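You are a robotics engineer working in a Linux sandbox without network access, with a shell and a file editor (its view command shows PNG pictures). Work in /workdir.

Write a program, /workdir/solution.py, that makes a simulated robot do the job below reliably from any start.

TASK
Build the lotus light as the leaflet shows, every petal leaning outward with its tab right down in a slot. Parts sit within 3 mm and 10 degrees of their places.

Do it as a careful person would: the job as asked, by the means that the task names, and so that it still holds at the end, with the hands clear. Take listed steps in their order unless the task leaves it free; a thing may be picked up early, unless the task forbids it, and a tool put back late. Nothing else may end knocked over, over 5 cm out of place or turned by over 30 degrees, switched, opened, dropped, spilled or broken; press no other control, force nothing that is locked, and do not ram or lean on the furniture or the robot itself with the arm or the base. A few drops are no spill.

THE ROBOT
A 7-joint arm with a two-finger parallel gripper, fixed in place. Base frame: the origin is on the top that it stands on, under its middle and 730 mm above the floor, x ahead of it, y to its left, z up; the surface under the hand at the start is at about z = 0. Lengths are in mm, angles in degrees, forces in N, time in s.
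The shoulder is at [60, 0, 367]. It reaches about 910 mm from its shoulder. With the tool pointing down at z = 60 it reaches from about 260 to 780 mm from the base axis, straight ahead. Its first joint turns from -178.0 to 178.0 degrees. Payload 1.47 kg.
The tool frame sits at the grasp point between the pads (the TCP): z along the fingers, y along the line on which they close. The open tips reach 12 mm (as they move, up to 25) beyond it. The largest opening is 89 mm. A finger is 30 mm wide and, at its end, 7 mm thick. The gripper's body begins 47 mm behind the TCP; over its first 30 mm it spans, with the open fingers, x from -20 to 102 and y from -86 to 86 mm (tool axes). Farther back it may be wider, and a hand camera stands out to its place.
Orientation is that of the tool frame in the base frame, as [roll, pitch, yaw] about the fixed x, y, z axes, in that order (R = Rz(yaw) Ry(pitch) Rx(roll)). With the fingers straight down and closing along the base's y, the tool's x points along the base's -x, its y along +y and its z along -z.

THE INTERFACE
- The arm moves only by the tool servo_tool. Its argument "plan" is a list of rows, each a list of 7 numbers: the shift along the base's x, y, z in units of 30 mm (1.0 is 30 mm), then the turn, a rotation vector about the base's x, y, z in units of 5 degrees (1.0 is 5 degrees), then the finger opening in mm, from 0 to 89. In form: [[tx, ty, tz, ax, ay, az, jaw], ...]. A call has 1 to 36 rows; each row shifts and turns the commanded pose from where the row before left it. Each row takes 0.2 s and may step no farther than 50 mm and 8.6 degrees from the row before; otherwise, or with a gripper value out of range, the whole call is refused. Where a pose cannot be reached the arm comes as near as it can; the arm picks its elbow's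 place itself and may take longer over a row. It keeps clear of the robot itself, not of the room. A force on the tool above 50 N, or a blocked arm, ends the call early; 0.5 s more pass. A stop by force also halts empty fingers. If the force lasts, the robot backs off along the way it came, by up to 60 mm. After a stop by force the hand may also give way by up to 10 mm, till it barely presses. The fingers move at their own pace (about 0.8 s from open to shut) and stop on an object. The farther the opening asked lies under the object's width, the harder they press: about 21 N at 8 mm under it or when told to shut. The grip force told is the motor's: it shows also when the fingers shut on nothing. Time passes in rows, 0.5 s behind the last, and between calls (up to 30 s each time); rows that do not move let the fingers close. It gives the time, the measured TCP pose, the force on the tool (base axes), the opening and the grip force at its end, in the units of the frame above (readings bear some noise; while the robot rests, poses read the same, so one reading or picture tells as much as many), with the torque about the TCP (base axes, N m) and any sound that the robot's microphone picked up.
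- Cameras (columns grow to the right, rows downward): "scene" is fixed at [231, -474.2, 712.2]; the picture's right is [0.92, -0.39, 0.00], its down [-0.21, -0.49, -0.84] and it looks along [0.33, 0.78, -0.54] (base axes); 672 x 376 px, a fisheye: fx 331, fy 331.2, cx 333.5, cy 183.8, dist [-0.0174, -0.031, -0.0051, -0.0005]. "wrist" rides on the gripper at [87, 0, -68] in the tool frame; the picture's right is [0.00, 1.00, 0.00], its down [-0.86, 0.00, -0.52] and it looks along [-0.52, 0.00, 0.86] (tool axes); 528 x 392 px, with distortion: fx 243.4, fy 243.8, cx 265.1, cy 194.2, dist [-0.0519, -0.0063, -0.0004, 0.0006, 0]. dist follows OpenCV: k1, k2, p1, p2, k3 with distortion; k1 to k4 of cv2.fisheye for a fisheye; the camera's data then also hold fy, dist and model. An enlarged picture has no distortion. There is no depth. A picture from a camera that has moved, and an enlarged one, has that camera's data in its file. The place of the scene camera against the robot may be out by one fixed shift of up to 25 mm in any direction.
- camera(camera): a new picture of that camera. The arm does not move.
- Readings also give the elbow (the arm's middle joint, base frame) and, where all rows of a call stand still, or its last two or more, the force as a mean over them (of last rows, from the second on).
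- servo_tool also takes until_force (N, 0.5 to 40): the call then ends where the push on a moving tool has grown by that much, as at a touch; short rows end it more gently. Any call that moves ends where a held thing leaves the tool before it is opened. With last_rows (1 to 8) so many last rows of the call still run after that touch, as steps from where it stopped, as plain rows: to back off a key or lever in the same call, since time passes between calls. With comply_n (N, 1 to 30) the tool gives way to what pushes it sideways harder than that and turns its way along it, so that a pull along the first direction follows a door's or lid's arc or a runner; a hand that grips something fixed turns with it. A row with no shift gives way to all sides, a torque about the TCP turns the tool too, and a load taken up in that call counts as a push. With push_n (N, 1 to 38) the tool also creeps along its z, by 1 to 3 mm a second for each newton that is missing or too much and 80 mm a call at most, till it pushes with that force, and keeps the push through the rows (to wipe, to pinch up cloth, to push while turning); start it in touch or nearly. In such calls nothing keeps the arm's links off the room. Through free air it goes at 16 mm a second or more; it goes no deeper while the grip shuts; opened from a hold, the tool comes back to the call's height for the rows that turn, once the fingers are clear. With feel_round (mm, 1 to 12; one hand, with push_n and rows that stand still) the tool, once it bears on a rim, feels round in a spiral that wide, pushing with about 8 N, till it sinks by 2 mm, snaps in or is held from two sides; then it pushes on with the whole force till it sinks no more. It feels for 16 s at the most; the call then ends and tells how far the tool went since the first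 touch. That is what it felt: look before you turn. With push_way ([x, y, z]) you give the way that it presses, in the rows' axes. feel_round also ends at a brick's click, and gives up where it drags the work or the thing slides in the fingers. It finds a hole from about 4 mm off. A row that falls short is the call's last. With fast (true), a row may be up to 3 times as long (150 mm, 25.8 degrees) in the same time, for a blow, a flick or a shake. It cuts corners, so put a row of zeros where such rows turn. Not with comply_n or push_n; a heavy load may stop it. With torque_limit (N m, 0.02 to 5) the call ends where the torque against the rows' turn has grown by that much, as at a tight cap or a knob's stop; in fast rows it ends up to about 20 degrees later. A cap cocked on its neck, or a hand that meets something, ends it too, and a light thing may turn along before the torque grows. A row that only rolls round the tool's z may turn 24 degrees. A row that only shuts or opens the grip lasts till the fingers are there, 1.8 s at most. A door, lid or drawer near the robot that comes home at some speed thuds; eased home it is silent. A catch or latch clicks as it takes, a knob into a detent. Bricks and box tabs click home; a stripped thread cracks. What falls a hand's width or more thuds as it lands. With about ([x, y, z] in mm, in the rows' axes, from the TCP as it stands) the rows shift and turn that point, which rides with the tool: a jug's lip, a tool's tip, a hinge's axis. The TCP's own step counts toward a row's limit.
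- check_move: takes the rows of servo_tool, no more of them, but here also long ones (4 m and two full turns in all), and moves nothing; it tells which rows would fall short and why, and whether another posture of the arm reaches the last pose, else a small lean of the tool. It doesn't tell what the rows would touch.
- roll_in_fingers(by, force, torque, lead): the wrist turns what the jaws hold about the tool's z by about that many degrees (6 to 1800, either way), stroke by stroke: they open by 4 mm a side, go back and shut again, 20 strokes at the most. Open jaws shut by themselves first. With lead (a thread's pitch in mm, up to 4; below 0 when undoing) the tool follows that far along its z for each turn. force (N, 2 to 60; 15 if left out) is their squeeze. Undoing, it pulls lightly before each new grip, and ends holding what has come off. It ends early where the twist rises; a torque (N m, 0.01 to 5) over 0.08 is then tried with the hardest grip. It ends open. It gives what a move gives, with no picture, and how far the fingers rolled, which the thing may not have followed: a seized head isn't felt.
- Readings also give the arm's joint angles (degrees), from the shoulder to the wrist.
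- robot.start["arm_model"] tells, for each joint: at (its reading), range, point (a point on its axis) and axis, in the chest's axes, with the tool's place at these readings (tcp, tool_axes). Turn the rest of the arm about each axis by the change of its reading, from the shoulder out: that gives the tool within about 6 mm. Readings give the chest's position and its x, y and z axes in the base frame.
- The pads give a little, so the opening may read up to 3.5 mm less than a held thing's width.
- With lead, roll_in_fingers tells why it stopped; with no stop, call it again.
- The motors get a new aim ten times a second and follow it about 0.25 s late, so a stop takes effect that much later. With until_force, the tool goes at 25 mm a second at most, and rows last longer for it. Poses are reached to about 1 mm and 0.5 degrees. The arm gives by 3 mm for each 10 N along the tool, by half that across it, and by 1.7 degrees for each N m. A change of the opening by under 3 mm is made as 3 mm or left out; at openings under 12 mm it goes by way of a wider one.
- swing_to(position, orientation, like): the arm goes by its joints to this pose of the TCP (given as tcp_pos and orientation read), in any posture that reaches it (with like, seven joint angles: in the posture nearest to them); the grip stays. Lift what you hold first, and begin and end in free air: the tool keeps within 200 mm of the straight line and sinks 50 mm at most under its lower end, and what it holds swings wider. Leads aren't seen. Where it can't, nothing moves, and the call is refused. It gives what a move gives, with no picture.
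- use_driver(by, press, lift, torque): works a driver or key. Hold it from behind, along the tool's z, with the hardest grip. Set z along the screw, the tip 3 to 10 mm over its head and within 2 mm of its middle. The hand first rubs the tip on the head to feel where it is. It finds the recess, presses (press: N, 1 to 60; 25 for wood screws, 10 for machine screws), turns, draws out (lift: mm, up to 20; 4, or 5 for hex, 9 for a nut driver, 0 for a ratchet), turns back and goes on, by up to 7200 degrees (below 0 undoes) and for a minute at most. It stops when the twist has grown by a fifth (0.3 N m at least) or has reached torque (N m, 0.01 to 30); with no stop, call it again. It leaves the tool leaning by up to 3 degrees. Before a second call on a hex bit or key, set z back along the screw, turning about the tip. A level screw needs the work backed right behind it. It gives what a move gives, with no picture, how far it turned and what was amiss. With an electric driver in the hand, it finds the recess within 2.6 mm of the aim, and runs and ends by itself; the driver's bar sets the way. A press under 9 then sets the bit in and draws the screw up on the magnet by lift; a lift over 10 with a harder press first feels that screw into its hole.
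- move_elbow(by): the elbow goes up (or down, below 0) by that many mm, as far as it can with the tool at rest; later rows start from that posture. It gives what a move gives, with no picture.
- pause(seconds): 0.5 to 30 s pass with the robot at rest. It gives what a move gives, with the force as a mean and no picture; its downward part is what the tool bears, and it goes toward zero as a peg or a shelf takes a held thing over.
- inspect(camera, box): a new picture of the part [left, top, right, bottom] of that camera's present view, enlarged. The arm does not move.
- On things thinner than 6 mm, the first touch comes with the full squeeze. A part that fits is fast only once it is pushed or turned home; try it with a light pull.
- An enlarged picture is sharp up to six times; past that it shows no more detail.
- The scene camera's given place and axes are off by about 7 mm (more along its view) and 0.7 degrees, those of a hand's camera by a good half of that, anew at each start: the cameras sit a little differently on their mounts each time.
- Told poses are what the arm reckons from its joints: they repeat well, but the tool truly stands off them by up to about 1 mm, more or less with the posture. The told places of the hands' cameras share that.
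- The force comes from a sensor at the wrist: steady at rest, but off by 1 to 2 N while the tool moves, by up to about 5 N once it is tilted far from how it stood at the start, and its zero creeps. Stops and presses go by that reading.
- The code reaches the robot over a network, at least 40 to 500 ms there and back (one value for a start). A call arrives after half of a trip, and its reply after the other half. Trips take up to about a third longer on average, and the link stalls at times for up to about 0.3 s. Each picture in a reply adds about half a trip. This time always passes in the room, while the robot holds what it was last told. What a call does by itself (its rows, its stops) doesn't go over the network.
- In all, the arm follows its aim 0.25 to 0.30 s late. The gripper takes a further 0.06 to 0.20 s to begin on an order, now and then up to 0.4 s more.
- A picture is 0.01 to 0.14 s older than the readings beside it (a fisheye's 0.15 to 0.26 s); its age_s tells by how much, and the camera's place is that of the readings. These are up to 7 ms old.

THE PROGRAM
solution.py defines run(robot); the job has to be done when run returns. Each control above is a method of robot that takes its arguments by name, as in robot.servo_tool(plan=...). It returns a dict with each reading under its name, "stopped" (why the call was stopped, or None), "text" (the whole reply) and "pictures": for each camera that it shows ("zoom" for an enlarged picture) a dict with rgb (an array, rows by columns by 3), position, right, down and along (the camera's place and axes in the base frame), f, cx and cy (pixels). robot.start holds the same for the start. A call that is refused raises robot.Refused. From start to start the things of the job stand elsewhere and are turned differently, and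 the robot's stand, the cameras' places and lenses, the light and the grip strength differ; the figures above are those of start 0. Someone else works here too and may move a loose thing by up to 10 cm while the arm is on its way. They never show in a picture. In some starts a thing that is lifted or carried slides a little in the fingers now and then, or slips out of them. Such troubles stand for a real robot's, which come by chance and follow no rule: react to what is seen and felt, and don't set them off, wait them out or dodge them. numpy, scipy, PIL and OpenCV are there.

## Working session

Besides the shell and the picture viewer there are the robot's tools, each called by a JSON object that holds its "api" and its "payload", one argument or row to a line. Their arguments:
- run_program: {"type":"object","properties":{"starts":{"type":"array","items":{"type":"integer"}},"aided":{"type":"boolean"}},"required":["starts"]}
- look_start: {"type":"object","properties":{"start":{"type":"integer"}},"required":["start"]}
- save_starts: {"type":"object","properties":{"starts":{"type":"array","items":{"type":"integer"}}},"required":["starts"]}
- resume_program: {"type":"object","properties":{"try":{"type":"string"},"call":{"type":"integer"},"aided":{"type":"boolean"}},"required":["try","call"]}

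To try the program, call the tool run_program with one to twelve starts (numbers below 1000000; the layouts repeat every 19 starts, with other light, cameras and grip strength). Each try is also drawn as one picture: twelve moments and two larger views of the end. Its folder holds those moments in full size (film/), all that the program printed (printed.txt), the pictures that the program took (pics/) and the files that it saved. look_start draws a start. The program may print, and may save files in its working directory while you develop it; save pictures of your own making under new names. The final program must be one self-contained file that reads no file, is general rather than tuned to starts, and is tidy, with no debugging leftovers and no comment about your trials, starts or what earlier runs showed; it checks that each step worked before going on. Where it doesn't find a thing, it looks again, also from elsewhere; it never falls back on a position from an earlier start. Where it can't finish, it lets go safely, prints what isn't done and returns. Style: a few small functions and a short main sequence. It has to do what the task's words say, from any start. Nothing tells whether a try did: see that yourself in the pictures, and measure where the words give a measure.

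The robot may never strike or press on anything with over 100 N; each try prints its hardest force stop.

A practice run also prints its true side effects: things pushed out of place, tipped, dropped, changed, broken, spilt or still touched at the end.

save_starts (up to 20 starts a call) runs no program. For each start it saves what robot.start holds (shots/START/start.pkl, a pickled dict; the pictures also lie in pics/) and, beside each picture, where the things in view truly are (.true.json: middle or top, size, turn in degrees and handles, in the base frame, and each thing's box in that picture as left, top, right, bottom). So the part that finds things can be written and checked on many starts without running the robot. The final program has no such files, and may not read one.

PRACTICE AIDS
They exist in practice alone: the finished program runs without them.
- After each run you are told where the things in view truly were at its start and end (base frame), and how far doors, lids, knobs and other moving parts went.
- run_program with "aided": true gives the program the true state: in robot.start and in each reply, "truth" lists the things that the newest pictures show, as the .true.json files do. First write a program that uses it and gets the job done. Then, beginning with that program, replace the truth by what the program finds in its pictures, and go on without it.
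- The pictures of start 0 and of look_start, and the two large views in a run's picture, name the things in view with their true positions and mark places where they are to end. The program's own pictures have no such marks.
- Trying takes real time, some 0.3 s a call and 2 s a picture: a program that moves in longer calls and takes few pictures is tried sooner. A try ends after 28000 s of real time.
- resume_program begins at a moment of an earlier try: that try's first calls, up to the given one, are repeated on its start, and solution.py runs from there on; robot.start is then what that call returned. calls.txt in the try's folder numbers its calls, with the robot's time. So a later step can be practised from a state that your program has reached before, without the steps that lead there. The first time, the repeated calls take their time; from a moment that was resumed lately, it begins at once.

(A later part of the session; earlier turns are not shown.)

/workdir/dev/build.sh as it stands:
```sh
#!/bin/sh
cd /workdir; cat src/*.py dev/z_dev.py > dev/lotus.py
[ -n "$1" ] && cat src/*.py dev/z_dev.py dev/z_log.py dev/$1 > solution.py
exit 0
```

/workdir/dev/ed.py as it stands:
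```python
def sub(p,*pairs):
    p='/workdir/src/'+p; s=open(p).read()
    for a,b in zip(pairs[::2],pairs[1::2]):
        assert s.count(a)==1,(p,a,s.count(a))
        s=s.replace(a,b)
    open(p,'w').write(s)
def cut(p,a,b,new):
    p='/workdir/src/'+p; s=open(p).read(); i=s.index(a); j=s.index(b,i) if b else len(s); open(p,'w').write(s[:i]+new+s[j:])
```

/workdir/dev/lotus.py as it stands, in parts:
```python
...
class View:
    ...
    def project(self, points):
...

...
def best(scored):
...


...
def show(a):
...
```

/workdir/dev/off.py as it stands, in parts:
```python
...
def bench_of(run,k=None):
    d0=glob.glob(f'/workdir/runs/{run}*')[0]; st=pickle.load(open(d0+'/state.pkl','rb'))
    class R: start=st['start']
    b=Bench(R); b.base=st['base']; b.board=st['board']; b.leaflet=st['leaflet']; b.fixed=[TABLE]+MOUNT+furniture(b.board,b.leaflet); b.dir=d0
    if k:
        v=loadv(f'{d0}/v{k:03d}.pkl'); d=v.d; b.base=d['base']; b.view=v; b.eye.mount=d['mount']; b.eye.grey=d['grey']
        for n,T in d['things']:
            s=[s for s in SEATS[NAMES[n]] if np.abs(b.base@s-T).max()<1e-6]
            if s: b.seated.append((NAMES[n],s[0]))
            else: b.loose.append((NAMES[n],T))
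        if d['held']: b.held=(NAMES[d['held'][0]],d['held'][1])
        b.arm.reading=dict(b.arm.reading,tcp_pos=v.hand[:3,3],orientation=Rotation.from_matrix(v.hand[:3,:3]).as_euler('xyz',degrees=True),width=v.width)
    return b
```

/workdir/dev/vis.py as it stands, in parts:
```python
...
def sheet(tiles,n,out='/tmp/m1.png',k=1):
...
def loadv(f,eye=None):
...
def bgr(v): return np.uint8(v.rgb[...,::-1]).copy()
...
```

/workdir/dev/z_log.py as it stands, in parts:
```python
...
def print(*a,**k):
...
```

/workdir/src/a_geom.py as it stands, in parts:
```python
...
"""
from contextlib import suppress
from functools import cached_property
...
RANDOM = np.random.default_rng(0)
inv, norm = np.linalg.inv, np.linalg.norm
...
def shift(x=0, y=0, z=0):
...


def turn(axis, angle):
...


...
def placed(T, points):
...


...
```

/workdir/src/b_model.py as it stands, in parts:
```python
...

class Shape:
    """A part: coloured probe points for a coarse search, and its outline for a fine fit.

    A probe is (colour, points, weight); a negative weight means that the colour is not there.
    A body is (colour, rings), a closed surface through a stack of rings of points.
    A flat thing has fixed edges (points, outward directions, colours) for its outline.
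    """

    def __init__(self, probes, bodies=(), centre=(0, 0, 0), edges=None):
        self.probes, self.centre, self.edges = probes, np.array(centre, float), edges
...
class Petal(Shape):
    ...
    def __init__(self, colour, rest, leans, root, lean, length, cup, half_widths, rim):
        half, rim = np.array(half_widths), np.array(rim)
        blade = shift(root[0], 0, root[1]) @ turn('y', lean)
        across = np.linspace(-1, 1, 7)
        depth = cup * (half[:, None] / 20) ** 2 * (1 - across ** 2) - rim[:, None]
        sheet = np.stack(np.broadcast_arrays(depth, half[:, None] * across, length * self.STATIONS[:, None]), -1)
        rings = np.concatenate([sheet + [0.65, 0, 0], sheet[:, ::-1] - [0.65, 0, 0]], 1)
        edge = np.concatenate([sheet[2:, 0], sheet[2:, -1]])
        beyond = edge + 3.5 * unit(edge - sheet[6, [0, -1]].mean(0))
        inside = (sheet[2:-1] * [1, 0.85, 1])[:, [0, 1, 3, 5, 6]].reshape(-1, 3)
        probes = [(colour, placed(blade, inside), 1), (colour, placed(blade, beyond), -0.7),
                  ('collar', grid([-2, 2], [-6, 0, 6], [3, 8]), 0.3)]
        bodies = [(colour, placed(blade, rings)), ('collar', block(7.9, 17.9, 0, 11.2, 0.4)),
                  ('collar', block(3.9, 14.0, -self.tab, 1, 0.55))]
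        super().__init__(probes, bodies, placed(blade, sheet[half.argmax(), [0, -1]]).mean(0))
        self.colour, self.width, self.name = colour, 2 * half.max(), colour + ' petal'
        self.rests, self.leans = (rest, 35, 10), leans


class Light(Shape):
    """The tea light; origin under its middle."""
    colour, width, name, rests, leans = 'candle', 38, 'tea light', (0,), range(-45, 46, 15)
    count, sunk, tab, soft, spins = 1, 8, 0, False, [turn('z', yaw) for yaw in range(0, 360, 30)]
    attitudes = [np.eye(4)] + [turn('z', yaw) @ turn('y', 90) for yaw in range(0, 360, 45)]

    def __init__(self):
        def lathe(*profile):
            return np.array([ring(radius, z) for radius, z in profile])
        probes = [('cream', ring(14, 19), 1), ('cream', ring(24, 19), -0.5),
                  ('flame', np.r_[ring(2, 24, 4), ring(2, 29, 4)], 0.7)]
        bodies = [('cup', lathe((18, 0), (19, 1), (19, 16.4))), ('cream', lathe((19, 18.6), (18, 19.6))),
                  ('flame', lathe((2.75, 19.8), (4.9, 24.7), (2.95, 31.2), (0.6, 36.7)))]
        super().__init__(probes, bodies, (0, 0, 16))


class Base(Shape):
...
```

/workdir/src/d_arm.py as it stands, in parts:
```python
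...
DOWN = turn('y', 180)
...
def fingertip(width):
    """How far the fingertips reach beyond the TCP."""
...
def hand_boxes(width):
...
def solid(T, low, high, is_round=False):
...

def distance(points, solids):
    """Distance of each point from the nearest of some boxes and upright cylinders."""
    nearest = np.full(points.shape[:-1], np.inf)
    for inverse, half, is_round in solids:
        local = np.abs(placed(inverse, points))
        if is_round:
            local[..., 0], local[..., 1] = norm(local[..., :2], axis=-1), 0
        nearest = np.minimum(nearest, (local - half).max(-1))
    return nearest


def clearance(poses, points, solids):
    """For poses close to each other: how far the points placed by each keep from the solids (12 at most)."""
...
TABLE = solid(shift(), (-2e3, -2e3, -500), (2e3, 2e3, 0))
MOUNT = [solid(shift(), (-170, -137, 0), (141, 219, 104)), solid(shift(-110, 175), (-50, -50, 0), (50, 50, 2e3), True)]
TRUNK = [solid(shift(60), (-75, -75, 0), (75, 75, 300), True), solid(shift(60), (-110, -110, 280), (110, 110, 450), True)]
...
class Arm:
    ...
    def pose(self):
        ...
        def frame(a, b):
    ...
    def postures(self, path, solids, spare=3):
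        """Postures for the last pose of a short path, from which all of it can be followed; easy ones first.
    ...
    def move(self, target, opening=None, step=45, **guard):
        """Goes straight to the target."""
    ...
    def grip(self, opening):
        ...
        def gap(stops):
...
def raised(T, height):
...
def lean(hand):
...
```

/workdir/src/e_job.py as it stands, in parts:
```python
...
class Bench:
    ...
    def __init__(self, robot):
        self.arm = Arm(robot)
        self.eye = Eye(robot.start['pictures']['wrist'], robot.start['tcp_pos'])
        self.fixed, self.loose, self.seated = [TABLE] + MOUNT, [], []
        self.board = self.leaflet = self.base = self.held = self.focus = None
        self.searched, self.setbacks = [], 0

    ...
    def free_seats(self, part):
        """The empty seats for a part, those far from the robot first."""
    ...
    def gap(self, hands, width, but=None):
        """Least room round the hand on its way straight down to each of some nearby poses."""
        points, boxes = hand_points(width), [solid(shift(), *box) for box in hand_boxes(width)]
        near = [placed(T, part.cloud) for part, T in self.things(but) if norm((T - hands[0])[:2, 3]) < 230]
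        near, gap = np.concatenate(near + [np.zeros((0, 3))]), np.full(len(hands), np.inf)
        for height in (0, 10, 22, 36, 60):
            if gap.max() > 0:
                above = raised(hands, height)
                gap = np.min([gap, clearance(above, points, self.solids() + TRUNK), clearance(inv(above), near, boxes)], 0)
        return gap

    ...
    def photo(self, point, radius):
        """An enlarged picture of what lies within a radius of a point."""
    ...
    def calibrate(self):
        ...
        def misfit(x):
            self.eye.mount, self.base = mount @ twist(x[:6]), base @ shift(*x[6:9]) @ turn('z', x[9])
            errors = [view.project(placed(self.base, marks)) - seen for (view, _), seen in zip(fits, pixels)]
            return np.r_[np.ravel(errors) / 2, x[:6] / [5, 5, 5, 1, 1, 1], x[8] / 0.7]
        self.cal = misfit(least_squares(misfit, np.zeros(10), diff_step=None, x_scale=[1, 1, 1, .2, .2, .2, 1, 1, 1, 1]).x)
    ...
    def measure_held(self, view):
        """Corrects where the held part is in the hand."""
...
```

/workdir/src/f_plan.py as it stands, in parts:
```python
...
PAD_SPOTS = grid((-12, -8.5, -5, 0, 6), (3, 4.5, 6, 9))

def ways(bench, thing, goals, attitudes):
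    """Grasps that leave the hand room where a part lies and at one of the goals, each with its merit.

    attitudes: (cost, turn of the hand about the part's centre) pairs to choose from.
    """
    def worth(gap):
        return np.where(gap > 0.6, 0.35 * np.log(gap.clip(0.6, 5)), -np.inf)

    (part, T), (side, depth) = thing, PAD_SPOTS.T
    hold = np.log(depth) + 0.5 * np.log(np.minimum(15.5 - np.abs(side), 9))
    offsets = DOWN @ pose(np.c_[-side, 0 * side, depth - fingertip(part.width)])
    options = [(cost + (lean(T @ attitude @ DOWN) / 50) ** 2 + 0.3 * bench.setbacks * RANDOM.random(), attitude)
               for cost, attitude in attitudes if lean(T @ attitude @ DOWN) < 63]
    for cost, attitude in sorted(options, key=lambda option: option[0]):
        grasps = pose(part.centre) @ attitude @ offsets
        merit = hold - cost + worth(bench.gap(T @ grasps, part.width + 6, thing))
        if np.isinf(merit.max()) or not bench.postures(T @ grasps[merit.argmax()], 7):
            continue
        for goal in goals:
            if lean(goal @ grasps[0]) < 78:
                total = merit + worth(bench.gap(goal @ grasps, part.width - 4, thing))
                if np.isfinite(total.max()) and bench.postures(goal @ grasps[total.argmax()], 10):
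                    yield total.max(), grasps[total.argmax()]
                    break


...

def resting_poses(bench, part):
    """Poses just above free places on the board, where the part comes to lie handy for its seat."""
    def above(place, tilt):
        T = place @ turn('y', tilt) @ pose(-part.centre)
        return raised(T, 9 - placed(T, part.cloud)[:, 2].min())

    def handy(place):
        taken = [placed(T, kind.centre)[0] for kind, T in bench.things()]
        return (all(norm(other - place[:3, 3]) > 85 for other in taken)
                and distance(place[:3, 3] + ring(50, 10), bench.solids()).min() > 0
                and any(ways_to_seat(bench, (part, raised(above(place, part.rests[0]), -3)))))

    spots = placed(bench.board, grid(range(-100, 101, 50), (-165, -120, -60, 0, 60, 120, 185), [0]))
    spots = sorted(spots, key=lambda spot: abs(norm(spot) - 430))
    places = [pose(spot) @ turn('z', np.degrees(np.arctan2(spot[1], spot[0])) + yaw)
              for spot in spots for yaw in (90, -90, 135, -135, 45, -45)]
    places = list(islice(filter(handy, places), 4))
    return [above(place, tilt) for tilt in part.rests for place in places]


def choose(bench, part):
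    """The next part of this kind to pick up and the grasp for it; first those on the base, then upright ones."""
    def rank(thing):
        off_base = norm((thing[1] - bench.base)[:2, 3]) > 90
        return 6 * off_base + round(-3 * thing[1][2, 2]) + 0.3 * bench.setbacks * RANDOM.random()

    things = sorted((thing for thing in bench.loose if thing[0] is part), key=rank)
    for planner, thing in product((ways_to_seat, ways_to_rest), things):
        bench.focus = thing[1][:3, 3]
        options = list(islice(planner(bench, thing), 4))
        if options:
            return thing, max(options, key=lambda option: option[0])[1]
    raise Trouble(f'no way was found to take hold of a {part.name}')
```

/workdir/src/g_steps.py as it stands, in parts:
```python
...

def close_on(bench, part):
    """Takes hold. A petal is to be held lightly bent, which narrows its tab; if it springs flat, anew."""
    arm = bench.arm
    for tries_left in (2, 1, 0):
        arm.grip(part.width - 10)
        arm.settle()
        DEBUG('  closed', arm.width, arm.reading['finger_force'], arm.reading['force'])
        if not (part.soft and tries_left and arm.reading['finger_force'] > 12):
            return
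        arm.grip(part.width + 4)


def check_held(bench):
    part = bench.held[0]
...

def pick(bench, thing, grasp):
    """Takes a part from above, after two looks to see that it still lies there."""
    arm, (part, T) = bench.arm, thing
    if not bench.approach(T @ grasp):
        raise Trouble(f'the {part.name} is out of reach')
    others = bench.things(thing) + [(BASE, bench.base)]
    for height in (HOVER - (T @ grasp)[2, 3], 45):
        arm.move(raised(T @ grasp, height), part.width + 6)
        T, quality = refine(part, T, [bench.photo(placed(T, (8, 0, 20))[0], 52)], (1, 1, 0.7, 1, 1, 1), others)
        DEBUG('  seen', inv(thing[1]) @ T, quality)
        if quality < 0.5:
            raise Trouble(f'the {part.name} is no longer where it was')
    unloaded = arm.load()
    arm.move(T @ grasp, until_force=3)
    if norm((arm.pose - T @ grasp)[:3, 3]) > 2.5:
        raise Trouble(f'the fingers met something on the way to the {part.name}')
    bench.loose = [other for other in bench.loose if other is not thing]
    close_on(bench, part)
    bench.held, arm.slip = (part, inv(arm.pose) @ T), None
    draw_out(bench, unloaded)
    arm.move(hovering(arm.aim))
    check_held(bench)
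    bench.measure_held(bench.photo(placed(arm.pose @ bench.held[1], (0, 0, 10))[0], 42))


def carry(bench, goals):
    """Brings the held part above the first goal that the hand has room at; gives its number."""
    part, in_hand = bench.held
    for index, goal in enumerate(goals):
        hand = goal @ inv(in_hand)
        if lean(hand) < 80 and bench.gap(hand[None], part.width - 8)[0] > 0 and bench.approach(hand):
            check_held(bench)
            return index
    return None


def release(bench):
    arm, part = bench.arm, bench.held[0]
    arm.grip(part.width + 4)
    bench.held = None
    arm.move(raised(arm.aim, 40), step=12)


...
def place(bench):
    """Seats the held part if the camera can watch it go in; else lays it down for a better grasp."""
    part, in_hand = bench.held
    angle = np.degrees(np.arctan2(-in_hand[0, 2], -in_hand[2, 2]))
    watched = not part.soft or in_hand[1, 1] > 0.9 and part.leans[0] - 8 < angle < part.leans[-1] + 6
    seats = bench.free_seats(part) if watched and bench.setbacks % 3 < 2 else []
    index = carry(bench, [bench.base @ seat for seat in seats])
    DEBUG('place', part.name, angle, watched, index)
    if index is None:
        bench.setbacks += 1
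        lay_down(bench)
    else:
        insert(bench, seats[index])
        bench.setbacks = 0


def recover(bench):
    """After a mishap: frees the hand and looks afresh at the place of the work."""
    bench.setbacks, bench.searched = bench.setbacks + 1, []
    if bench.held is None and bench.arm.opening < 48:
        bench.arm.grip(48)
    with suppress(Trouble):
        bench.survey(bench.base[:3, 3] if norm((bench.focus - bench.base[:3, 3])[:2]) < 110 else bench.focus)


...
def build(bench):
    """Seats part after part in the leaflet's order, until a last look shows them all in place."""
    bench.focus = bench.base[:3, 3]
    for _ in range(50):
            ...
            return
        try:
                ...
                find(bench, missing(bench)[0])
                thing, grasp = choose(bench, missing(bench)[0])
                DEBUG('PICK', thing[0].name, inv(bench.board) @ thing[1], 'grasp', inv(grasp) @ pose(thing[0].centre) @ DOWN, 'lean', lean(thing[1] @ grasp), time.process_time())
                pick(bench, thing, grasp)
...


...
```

View /tmp/m1.png

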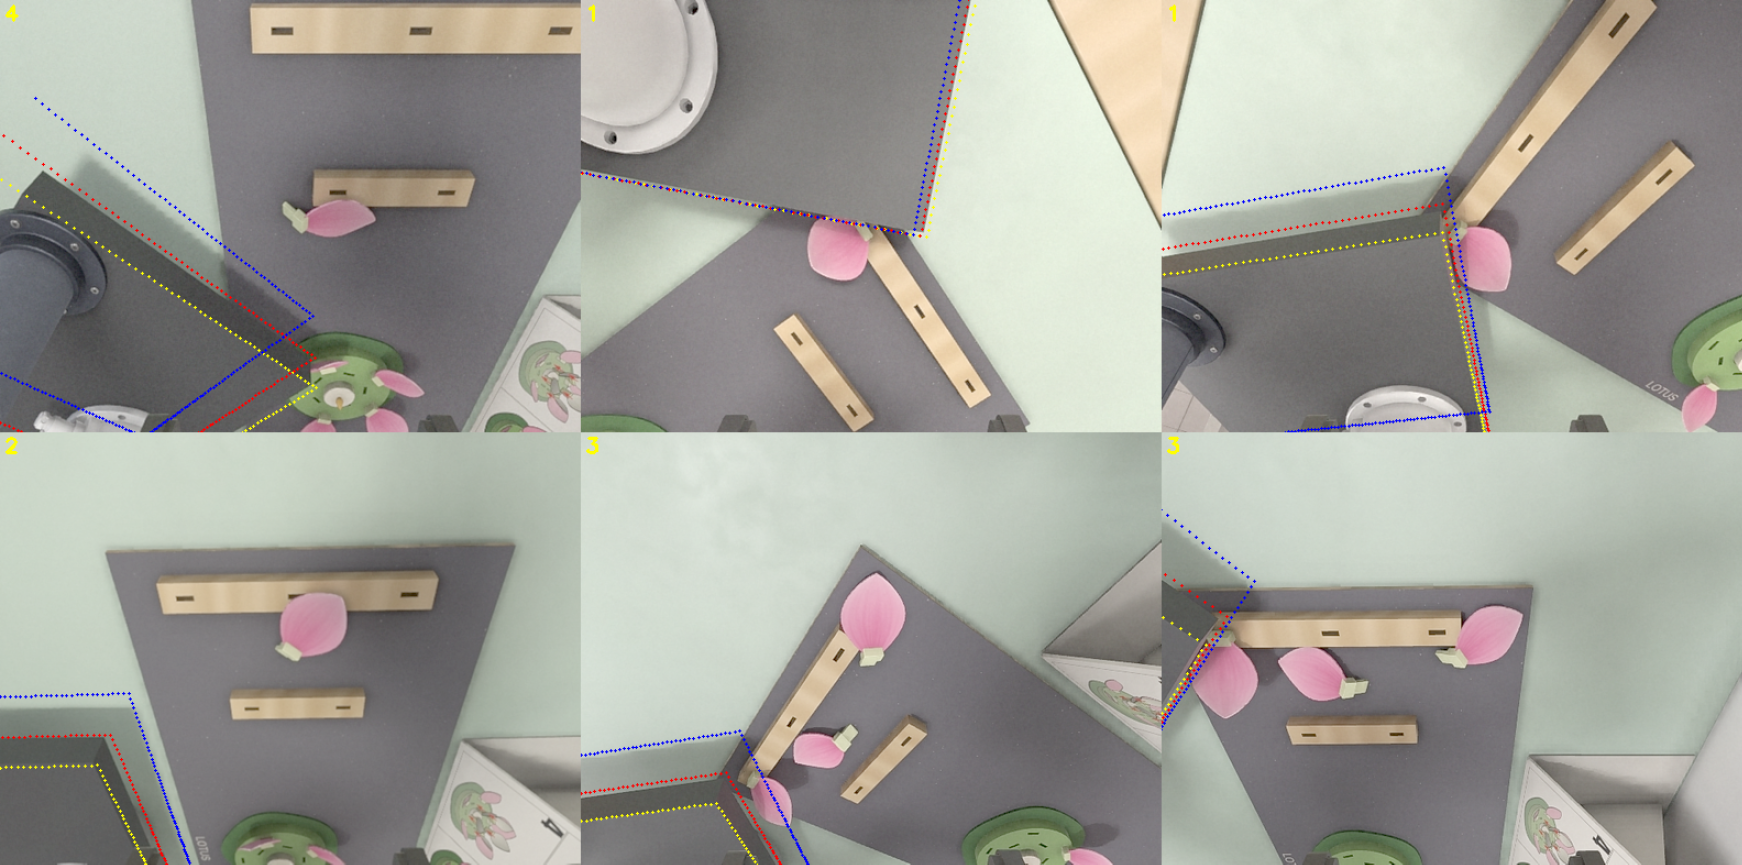

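```bash
cd /workdir/dev; python - <<'E'
from ed import *
sub('a_geom.py','from contextlib','from collections import namedtuple\nfrom contextlib')
sub('b_model.py','''class Shape:
''','''# A place to grip a part: the jaws close along the frame's y, from the opening to the width.
Hold = namedtuple('Hold', 'frame width opening cost')


class Shape:
''',
'''        self.rests, self.leans = (rest, 35, 10), leans
''','''        self.rests, self.leans = (rest, 35, 10), leans
        spine = placed(blade, sheet[-4:, 3])
        tip = pose(spine[1:3].mean(0)) @ turn('y', np.degrees(np.arctan2(*(spine[-1] - spine[0])[::2])))
        self.holds = [Hold(pose(self.centre), self.width, self.width + 6, 0), Hold(tip @ turn('z', 90), 4, 30, 1)]
        for askew, width, cost in ((0, 17.9, 0.3), (18, 19.5, 0.9), (-18, 19.5, 0.9), (90, 7.9, 0.6),
                                   (70, 13.5, 1.2), (-70, 13.5, 1.2), (45, 18.3, 2), (-45, 18.3, 2)):
            self.holds.append(Hold(shift(z=5) @ turn('z', askew), width, width + 7, cost))
''',
'''        super().__init__(probes, bodies, (0, 0, 16))
''','''        super().__init__(probes, bodies, (0, 0, 16))
        self.holds = [Hold(pose(self.centre), self.width, self.width + 6, 0)]
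''')
sub('d_arm.py','''MOUNT = [solid(shift(), (-170, -137, 0), (141, 219, 104))''','''MOUNT = [solid(shift(), (-170, -137, 0), (140, 218, 104))''')
cut('f_plan.py','def ways(','def resting_poses','''def ways(bench, thing, goals, options):
    """Holds and grasps that leave the hand room where a part lies and at one of the goals, each with its merit.

    options: (cost, hold, turn of the hand about the hold) to choose from.
    """
    def worth(gap):
        return np.where(gap > 0.6, 0.35 * np.log(gap.clip(0.6, 4)), -np.inf)

    (part, T), (side, depth) = thing, PAD_SPOTS.T
    firmness = np.log(depth) + 0.5 * np.log(np.minimum(15.5 - np.abs(side), 9))
    tilts = [lean(T @ hold.frame @ attitude @ DOWN) for _, hold, attitude in options]
    options = [(cost + hold.cost + (tilt / 50) ** 2 + 0.3 * bench.setbacks * RANDOM.random(), hold, attitude)
               for (cost, hold, attitude), tilt in zip(options, tilts) if tilt < 63]
    for cost, hold, attitude in sorted(options, key=lambda option: option[0]):
        grasps = hold.frame @ attitude @ DOWN @ pose(np.c_[-side, 0 * side, depth - fingertip(hold.width)])
        fits = clearance(inv(grasps), part.cloud, hand_solids(hold.width + 1.5)) > 0
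        merit = np.where(fits, firmness - cost, -np.inf)
        if fits.any():
            merit += worth(bench.gap(T @ grasps, hold.opening, thing))
            merit[bench.gap(T @ grasps, hold.opening) < 0.6] = -np.inf
        if np.isinf(merit.max()) or not bench.postures(T @ grasps[merit.argmax()], 7):
            continue
        for goal in goals:
            if lean(goal @ grasps[0]) < 78:
                total = merit + worth(bench.gap(goal @ grasps, 0.9 * hold.width, thing))
                if np.isfinite(total.max()) and bench.postures(goal @ grasps[total.argmax()], 10):
                    yield (hold, grasps[total.argmax()]), total.max()
                    break


def ways_to_seat(bench, thing):
    """Grasps that let the camera watch the part go into its seat."""
    part = thing[0]
    options = [(((angle + 5) / 32) ** 2, part.holds[0], spin @ turn('y', -angle))
               for spin, angle in product(part.spins, part.leans)]
    return ways(bench, thing, [bench.base @ seat for seat in bench.free_seats(part)], options)


def ways_to_rest(bench, thing):
    """Any grasps by which the part can be laid down handier."""
    part = thing[0]
    options = [(0, hold, spin @ turn('y', angle) @ turn('z', flip))
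               for hold, spin, angle, flip in product(part.holds, part.spins, range(0, 360, 10), (0, 180))]
    return ways(bench, thing, resting_poses(bench, part), options)


''')
sub('f_plan.py','''    """The next part of this kind to pick up and the grasp for it; first those on the base, then upright ones."""''',
'''    """The next part of this kind to pick up, with hold and grasp; first those on the base, then upright ones."""''',
'''        options = list(islice(planner(bench, thing), 4))
        if options:
            return thing, max(options, key=lambda option: option[0])[1]''','''        options = list(islice(planner(bench, thing), 6))
        if options:
            return (thing, *best(options)[0])''')
sub('d_arm.py','''def distance(points''','''def hand_solids(width):
    return [solid(shift(), *box) for box in hand_boxes(width)]


def distance(points''')
sub('e_job.py','[solid(shift(), *box) for box in hand_boxes(width)]','hand_solids(width)',
'self.held = self.focus = None','self.held = self.hold = self.focus = None')
sub('g_steps.py','''def close_on(bench, part):
    """Takes hold. A petal is to be held lightly bent, which narrows its tab; if it springs flat, anew."""
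    arm = bench.arm
    for tries_left in (2, 1, 0):
        arm.grip(part.width - 10)
''','''def close_on(arm, part, hold):
    """Takes hold. A petal's blade is to be held lightly bent, which narrows its tab; if it springs flat, anew."""
    for tries_left in (2, 1, 0):
        arm.grip(max(hold.width - 10, 0))
''','''if not (part.soft and tries_left and''','''if not (part.soft and hold is part.holds[0] and tries_left and''',
'''        arm.grip(part.width + 4)


def check''','''        arm.grip(hold.width + 4)


def check''',
'def pick(bench, thing, grasp):','def pick(bench, thing, hold, grasp):',
'arm.move(raised(T @ grasp, height), part.width + 6)','arm.move(raised(T @ grasp, height), hold.opening)',
'''    close_on(bench, part)
    bench.held, arm.slip = (part, inv(arm.pose) @ T), None
''','''    close_on(arm, part, hold)
    bench.held, bench.hold, arm.slip = (part, inv(arm.pose) @ T), hold, None
''','''    bench.measure_held(bench.photo(placed(arm.pose @ bench.held[1], (0, 0, 10))[0], 42))
''','''    view=bench.photo(placed(arm.pose @ bench.held[1], (0, 0, 10))[0], 42)
    if hold is part.holds[0]:
        bench.measure_held(view)
''','bench.gap(hand[None], part.width - 8)[0] > 0','bench.gap(hand[None], 0.83 * bench.hold.width)[0] > -0.5',
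'''    part, in_hand = bench.held
    for index, goal in enumerate(goals):
        hand = goal @ inv(in_hand)
''','''    for index, goal in enumerate(goals):
        hand = goal @ inv(bench.held[1])
''',
'''    arm, part = bench.arm, bench.held[0]
    arm.grip(part.width + 4)
''','''    arm = bench.arm
    arm.grip(bench.hold.opening - 2)
''',
'''    watched = not part.soft or in_hand[1, 1] > 0.9 and part.leans[0] - 8 < angle < part.leans[-1] + 6
''','''    watched = not part.soft or (bench.hold is part.holds[0] and in_hand[1, 1] > 0.9
                                and part.leans[0] - 8 < angle < part.leans[-1] + 6)
''','''        bench.setbacks += 1
        lay_down''','''        bench.setbacks, bench.searched = bench.setbacks + 1, []
        lay_down''',
'thing, grasp = choose(','thing, hold, grasp = choose(','pick(bench, thing, grasp)\n            place','pick(bench, thing, hold, grasp)\n            place',
"'grasp', inv(grasp) @ pose(thing[0].centre) @ DOWN","'hold', [h is hold for h in thing[0].holds].index(True), inv(grasp) @ hold.frame @ DOWN")
E
./build.sh z_full.py
cat > t21.py <<'E'
from off import *
for a in sys.argv[1:]:
    run,k=a.split(':'); d=glob.glob(f'/workdir/runs/{run}')[0]; k=int(k) if k else len(glob.glob(d+'/v*.pkl'))-3
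    b=bench_of(run,k)
    for thing in b.loose:
        if thing[1][2,2]>0.99 and norm(thing[1][:2,3])>260: continue
        print(run,thing[0].name,show(thing[1]))
        for pl in (ways_to_seat,ways_to_rest):
            t=time.process_time(); o=list(islice(pl(b,thing),6)); print('  ',pl.__name__,round(time.process_time()-t,1))
            for (h,g),m in sorted(o,key=lambda x:-x[1])[:3]: print('      ',[x is h for x in thing[0].holds].index(True),show(inv(g)@h.frame@DOWN),'lean',round(lean(thing[1]@g)),'gap',b.gap((thing[1]@g)[None],h.opening,thing).round(1),round(m,2))
E
python t21.py 028_start1:72 028_start2:73 028_start3:55 028_start4:73
```

```text
028_start1 white petal [ 798.62 -156.86   12.49]<[36.1 74.1  1. ]
   ways_to_seat 0.1
   ways_to_rest 7.4
       0 [-12.     0.    19.12]<[ -0.  70. 180.] lean 36 gap [1.4] 2.19
       2 [-12.   0.  22.]<[ -0.  70. 180.] lean 36 gap [3.4] 1.82
028_start1 pink petal [144.43 172.34  22.26]<[-45.    1.9  -0. ]
   ways_to_seat 0.3
   ways_to_rest 3.7
       1 [-0.   -0.   15.57]<[180.  -0.   0.] lean 30 gap [9.4] 2.92
       1 [-5.    0.   15.57]<[180.  10.   0.] lean 31 gap [4.6] 2.88
       1 [ 0.    0.   15.57]<[180. -10.   0.] lean 31 gap [9.5] 2.88
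028_start2 white petal [ 484.9  -356.31    4.72]<[63.7 78.2  7.4]
   ways_to_seat 0.1
   ways_to_rest 6.5
028_start2 pink petal [303.12 269.83  15.6 ]<[51.6 36.   0.9]
   ways_to_seat 0.3
   ways_to_rest 4.7
       2 [-12.   0.  16.]<[ 0. 40.  0.] lean 4 gap [2.6] 3.34
       2 [-12.    0.   20.5]<[ 0. 50.  0.] lean 14 gap [2.5] 2.55
028_start3 pink petal [143.98 172.51  22.47]<[-44.2   1.7   0.2]
   ways_to_seat 0.4
   ways_to_rest 2.7
       1 [-0.   -0.   15.57]<[180.  -0.   0.] lean 29 gap [9.1] 2.92
       1 [ 0.    0.   15.57]<[180. -10.   0.] lean 31 gap [9.2] 2.88
       1 [-5.    0.   15.57]<[180.  10.   0.] lean 31 gap [4.7] 2.88
028_start3 pink petal [254.08 201.51  14.89]<[-158.4   50.7   -2.5]
   ways_to_seat 0.5
   ways_to_rest 4.2
       2 [-12.   0.  16.]<[ 0. 40.  0.] lean 11 gap [2.1] 3.23
       2 [-12.   0.  16.]<[ 0. 50.  0.] lean 2 gap [2.6] 3.16
       2 [-12.   0.  19.]<[ 0. 60.  0.] lean 9 gap [1.3] 2.64
028_start3 pink petal [298.07 290.72  17.89]<[93.9 49.9 25.1]
   ways_to_seat 0.3
   ways_to_rest 3.6
028_start4 white petal [359.29 -32.34  10.88]<[-138.2   73.3   -1.2]
   ways_to_seat 0.3
       0 [-12.     0.    20.62]<[ 0. 15.  0.] lean 58 gap [1.1] 0.51
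       0 [-12.     0.    20.62]<[ 0. 20.  0.] lean 53 gap [1.1] 0.21
   ways_to_rest 3.3
       0 [ 6.   -0.   19.12]<[180.  70.   0.] lean 3 gap [1.] 3.09
       0 [-5.    0.   19.12]<[ 0. 70.  0.] lean 3 gap [1.] 3.07
       0 [ 6.    0.   20.62]<[ 0. 80.  0.] lean 7 gap [2.] 2.9
028_start4 pink petal [ 33.37 296.68  16.1 ]<[70.2 38.7 37.4]
   ways_to_seat 0.3
   ways_to_rest 4.7
```

```bash
cd /workdir/dev; cat > t22.py <<'E'
from off import *
for a in sys.argv[1:]:
    run,k,i=a.split(':'); b=bench_of(run,int(k)); thing=min(b.loose,key=lambda t:abs(t[1][0,3]-float(i))); part,T=thing; print(run,show(T),'low',placed(T,part.cloud)[:,2].min().round(1),'collar',placed(T,(0,0,5))[0].round(1))
    side,depth=PAD_SPOTS.T
    for hi,hold in enumerate(part.holds):
        R=[]
        for angle,flip in product(range(0,360,10),(0,180)):
            grasps=hold.frame@turn('y',angle)@turn('z',flip)@DOWN@pose(np.c_[-side,0*side,depth-fingertip(hold.width)])
            if lean(T@grasps[0])>63: continue
            f=clearance(inv(grasps),part.cloud,hand_solids(hold.width+1.5))
            g=np.array([b.gap((T@x)[None],hold.opening,thing)[0] if ff>-1.5 else -99 for x,ff in zip(grasps,f)]); g2=np.array([b.gap((T@x)[None],hold.opening)[0] if gg>-3 else -99 for x,gg in zip(grasps,g)])
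            s=np.min([f+.6,g,g2],0); j=s.argmax(); R.append((s[j].round(1),angle,flip,side[j],depth[j],f[j].round(1),g[j].round(1),g2[j].round(1),round(lean(T@grasps[0])),len(b.postures(T@grasps[j],7))))
        R.sort(reverse=True); print(hi,*[tuple(float(x) for x in r) for r in R[:2] if r[0]>-5])
E
python t22.py 028_start2:73:485 028_start3:55:298 028_start4:73:33
```

```text
028_start2 [ 484.9  -356.31    4.72]<[63.7 78.2  7.4] low -5.2 collar [ 487.6 -352.2    5.7]
0
1
2
3
4
5
6
7
8
9
028_start3 [298.07 290.72  17.89]<[93.9 49.9 25.1] low 4.6 collar [299.9 294.3  20.8]
0 (-2.9, 310.0, 0.0, -12.0, 3.0, 0.8, -2.9, -2.9, 16.0, 6.0)
1
2 (-0.1, 300.0, 0.0, -12.0, 3.0, 0.7, -0.1, -0.1, 17.0, 7.0) (-0.7, 330.0, 0.0, -12.0, 3.0, -0.1, -0.7, -0.7, 27.0, 4.0)
3 (0.2, 310.0, 0.0, -12.0, 3.0, -0.4, 1.4, 0.4, 30.0, 5.0) (-0.5, 320.0, 0.0, -12.0, 4.5, -1.1, 0.6, -0.1, 31.0, 4.0)
4
5
6
7
8
9
028_start4 [ 33.37 296.68  16.1 ]<[70.2 38.7 37.4] low 3.5 collar [ 37.1 298.   19.2]
0
1
2 (-0.2, 340.0, 0.0, -12.0, 3.0, -0.4, -0.2, -0.2, 37.0, 4.0) (-0.8, 0.0, 0.0, -12.0, 3.0, -1.1, 0.0, -0.8, 52.0, 4.0)
3
4 (-0.6, 330.0, 0.0, -12.0, 3.0, -1.2, 1.2, -0.3, 25.0, 4.0)
5
6
7
8
9 (-0.3, 290.0, 0.0, -12.0, 3.0, -0.4, -0.3, -0.3, 20.0, 0.0)
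```

```bash
cd /workdir/dev; python - <<'E'
from ed import *
sub('b_model.py','Hold(shift(z=5) @ turn(\'z\', askew), width, width + 7, cost)','Hold(shift(z=3.5) @ turn(\'z\', askew), width, width + 5, cost)')
sub('e_job.py','x[8] / 0.7]','x[8] / 0.1]')
E
./build.sh; python t22.py 028_start3:55:298 028_start4:73:33 | grep "("; python - <<'E'
from off import *
b=bench_of('028_start3',55); 
fs=sorted(glob.glob(b.dir+'/v*.pkl')); v=loadv(fs[-2]); im=bgr(v); z=3; im=cv2.resize(im,None,fx=z,fy=z,interpolation=cv2.INTER_CUBIC); B=v.d['board']
for (x0,x1,y) in ((-75,55,260),(-120,100,370)):
    for p in ([x0,y-11],[x1,y-11],[x1,y+11],[x0,y+11]):
        u=v.project(placed(B,(*p,22)))[0]; cv2.circle(im,tuple(int(a) for a in (u+.5)*z),3,(0,0,255),-1)
cv2.imwrite('/tmp/m1.png',im[:800,:1000])
E
```

```text
0 (-2.9, 310.0, 0.0, -12.0, 3.0, 0.8, -2.9, -2.9, 16.0, 6.0)
2 (-0.8, 300.0, 0.0, -12.0, 3.0, 0.7, -0.8, -0.8, 17.0, 7.0) (-1.0, 310.0, 0.0, -12.0, 3.0, 0.7, -1.0, -1.0, 16.0, 6.0)
3 (-0.4, 320.0, 0.0, -12.0, 3.0, -0.1, 1.1, -0.4, 31.0, 4.0) (-0.4, 310.0, 0.0, -12.0, 4.5, 0.3, -0.4, -0.4, 30.0, 4.0)
2 (-0.4, 350.0, 0.0, -12.0, 3.0, -0.4, -0.4, -0.4, 44.0, 5.0) (-0.5, 0.0, 0.0, -12.0, 3.0, -1.1, -0.5, -0.5, 52.0, 4.0)
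4 (-0.6, 330.0, 0.0, -12.0, 3.0, -1.2, 0.3, -0.3, 25.0, 5.0) (-1.2, 340.0, 0.0, -12.0, 3.0, -1.4, 3.2, -1.2, 33.0, 4.0)
9 (-0.3, 300.0, 0.0, -12.0, 4.5, -0.6, 1.8, -0.3, 11.0, 2.0) (-1.2, 290.0, 0.0, -12.0, 3.0, 0.4, -1.2, -1.2, 20.0, 0.0)
```

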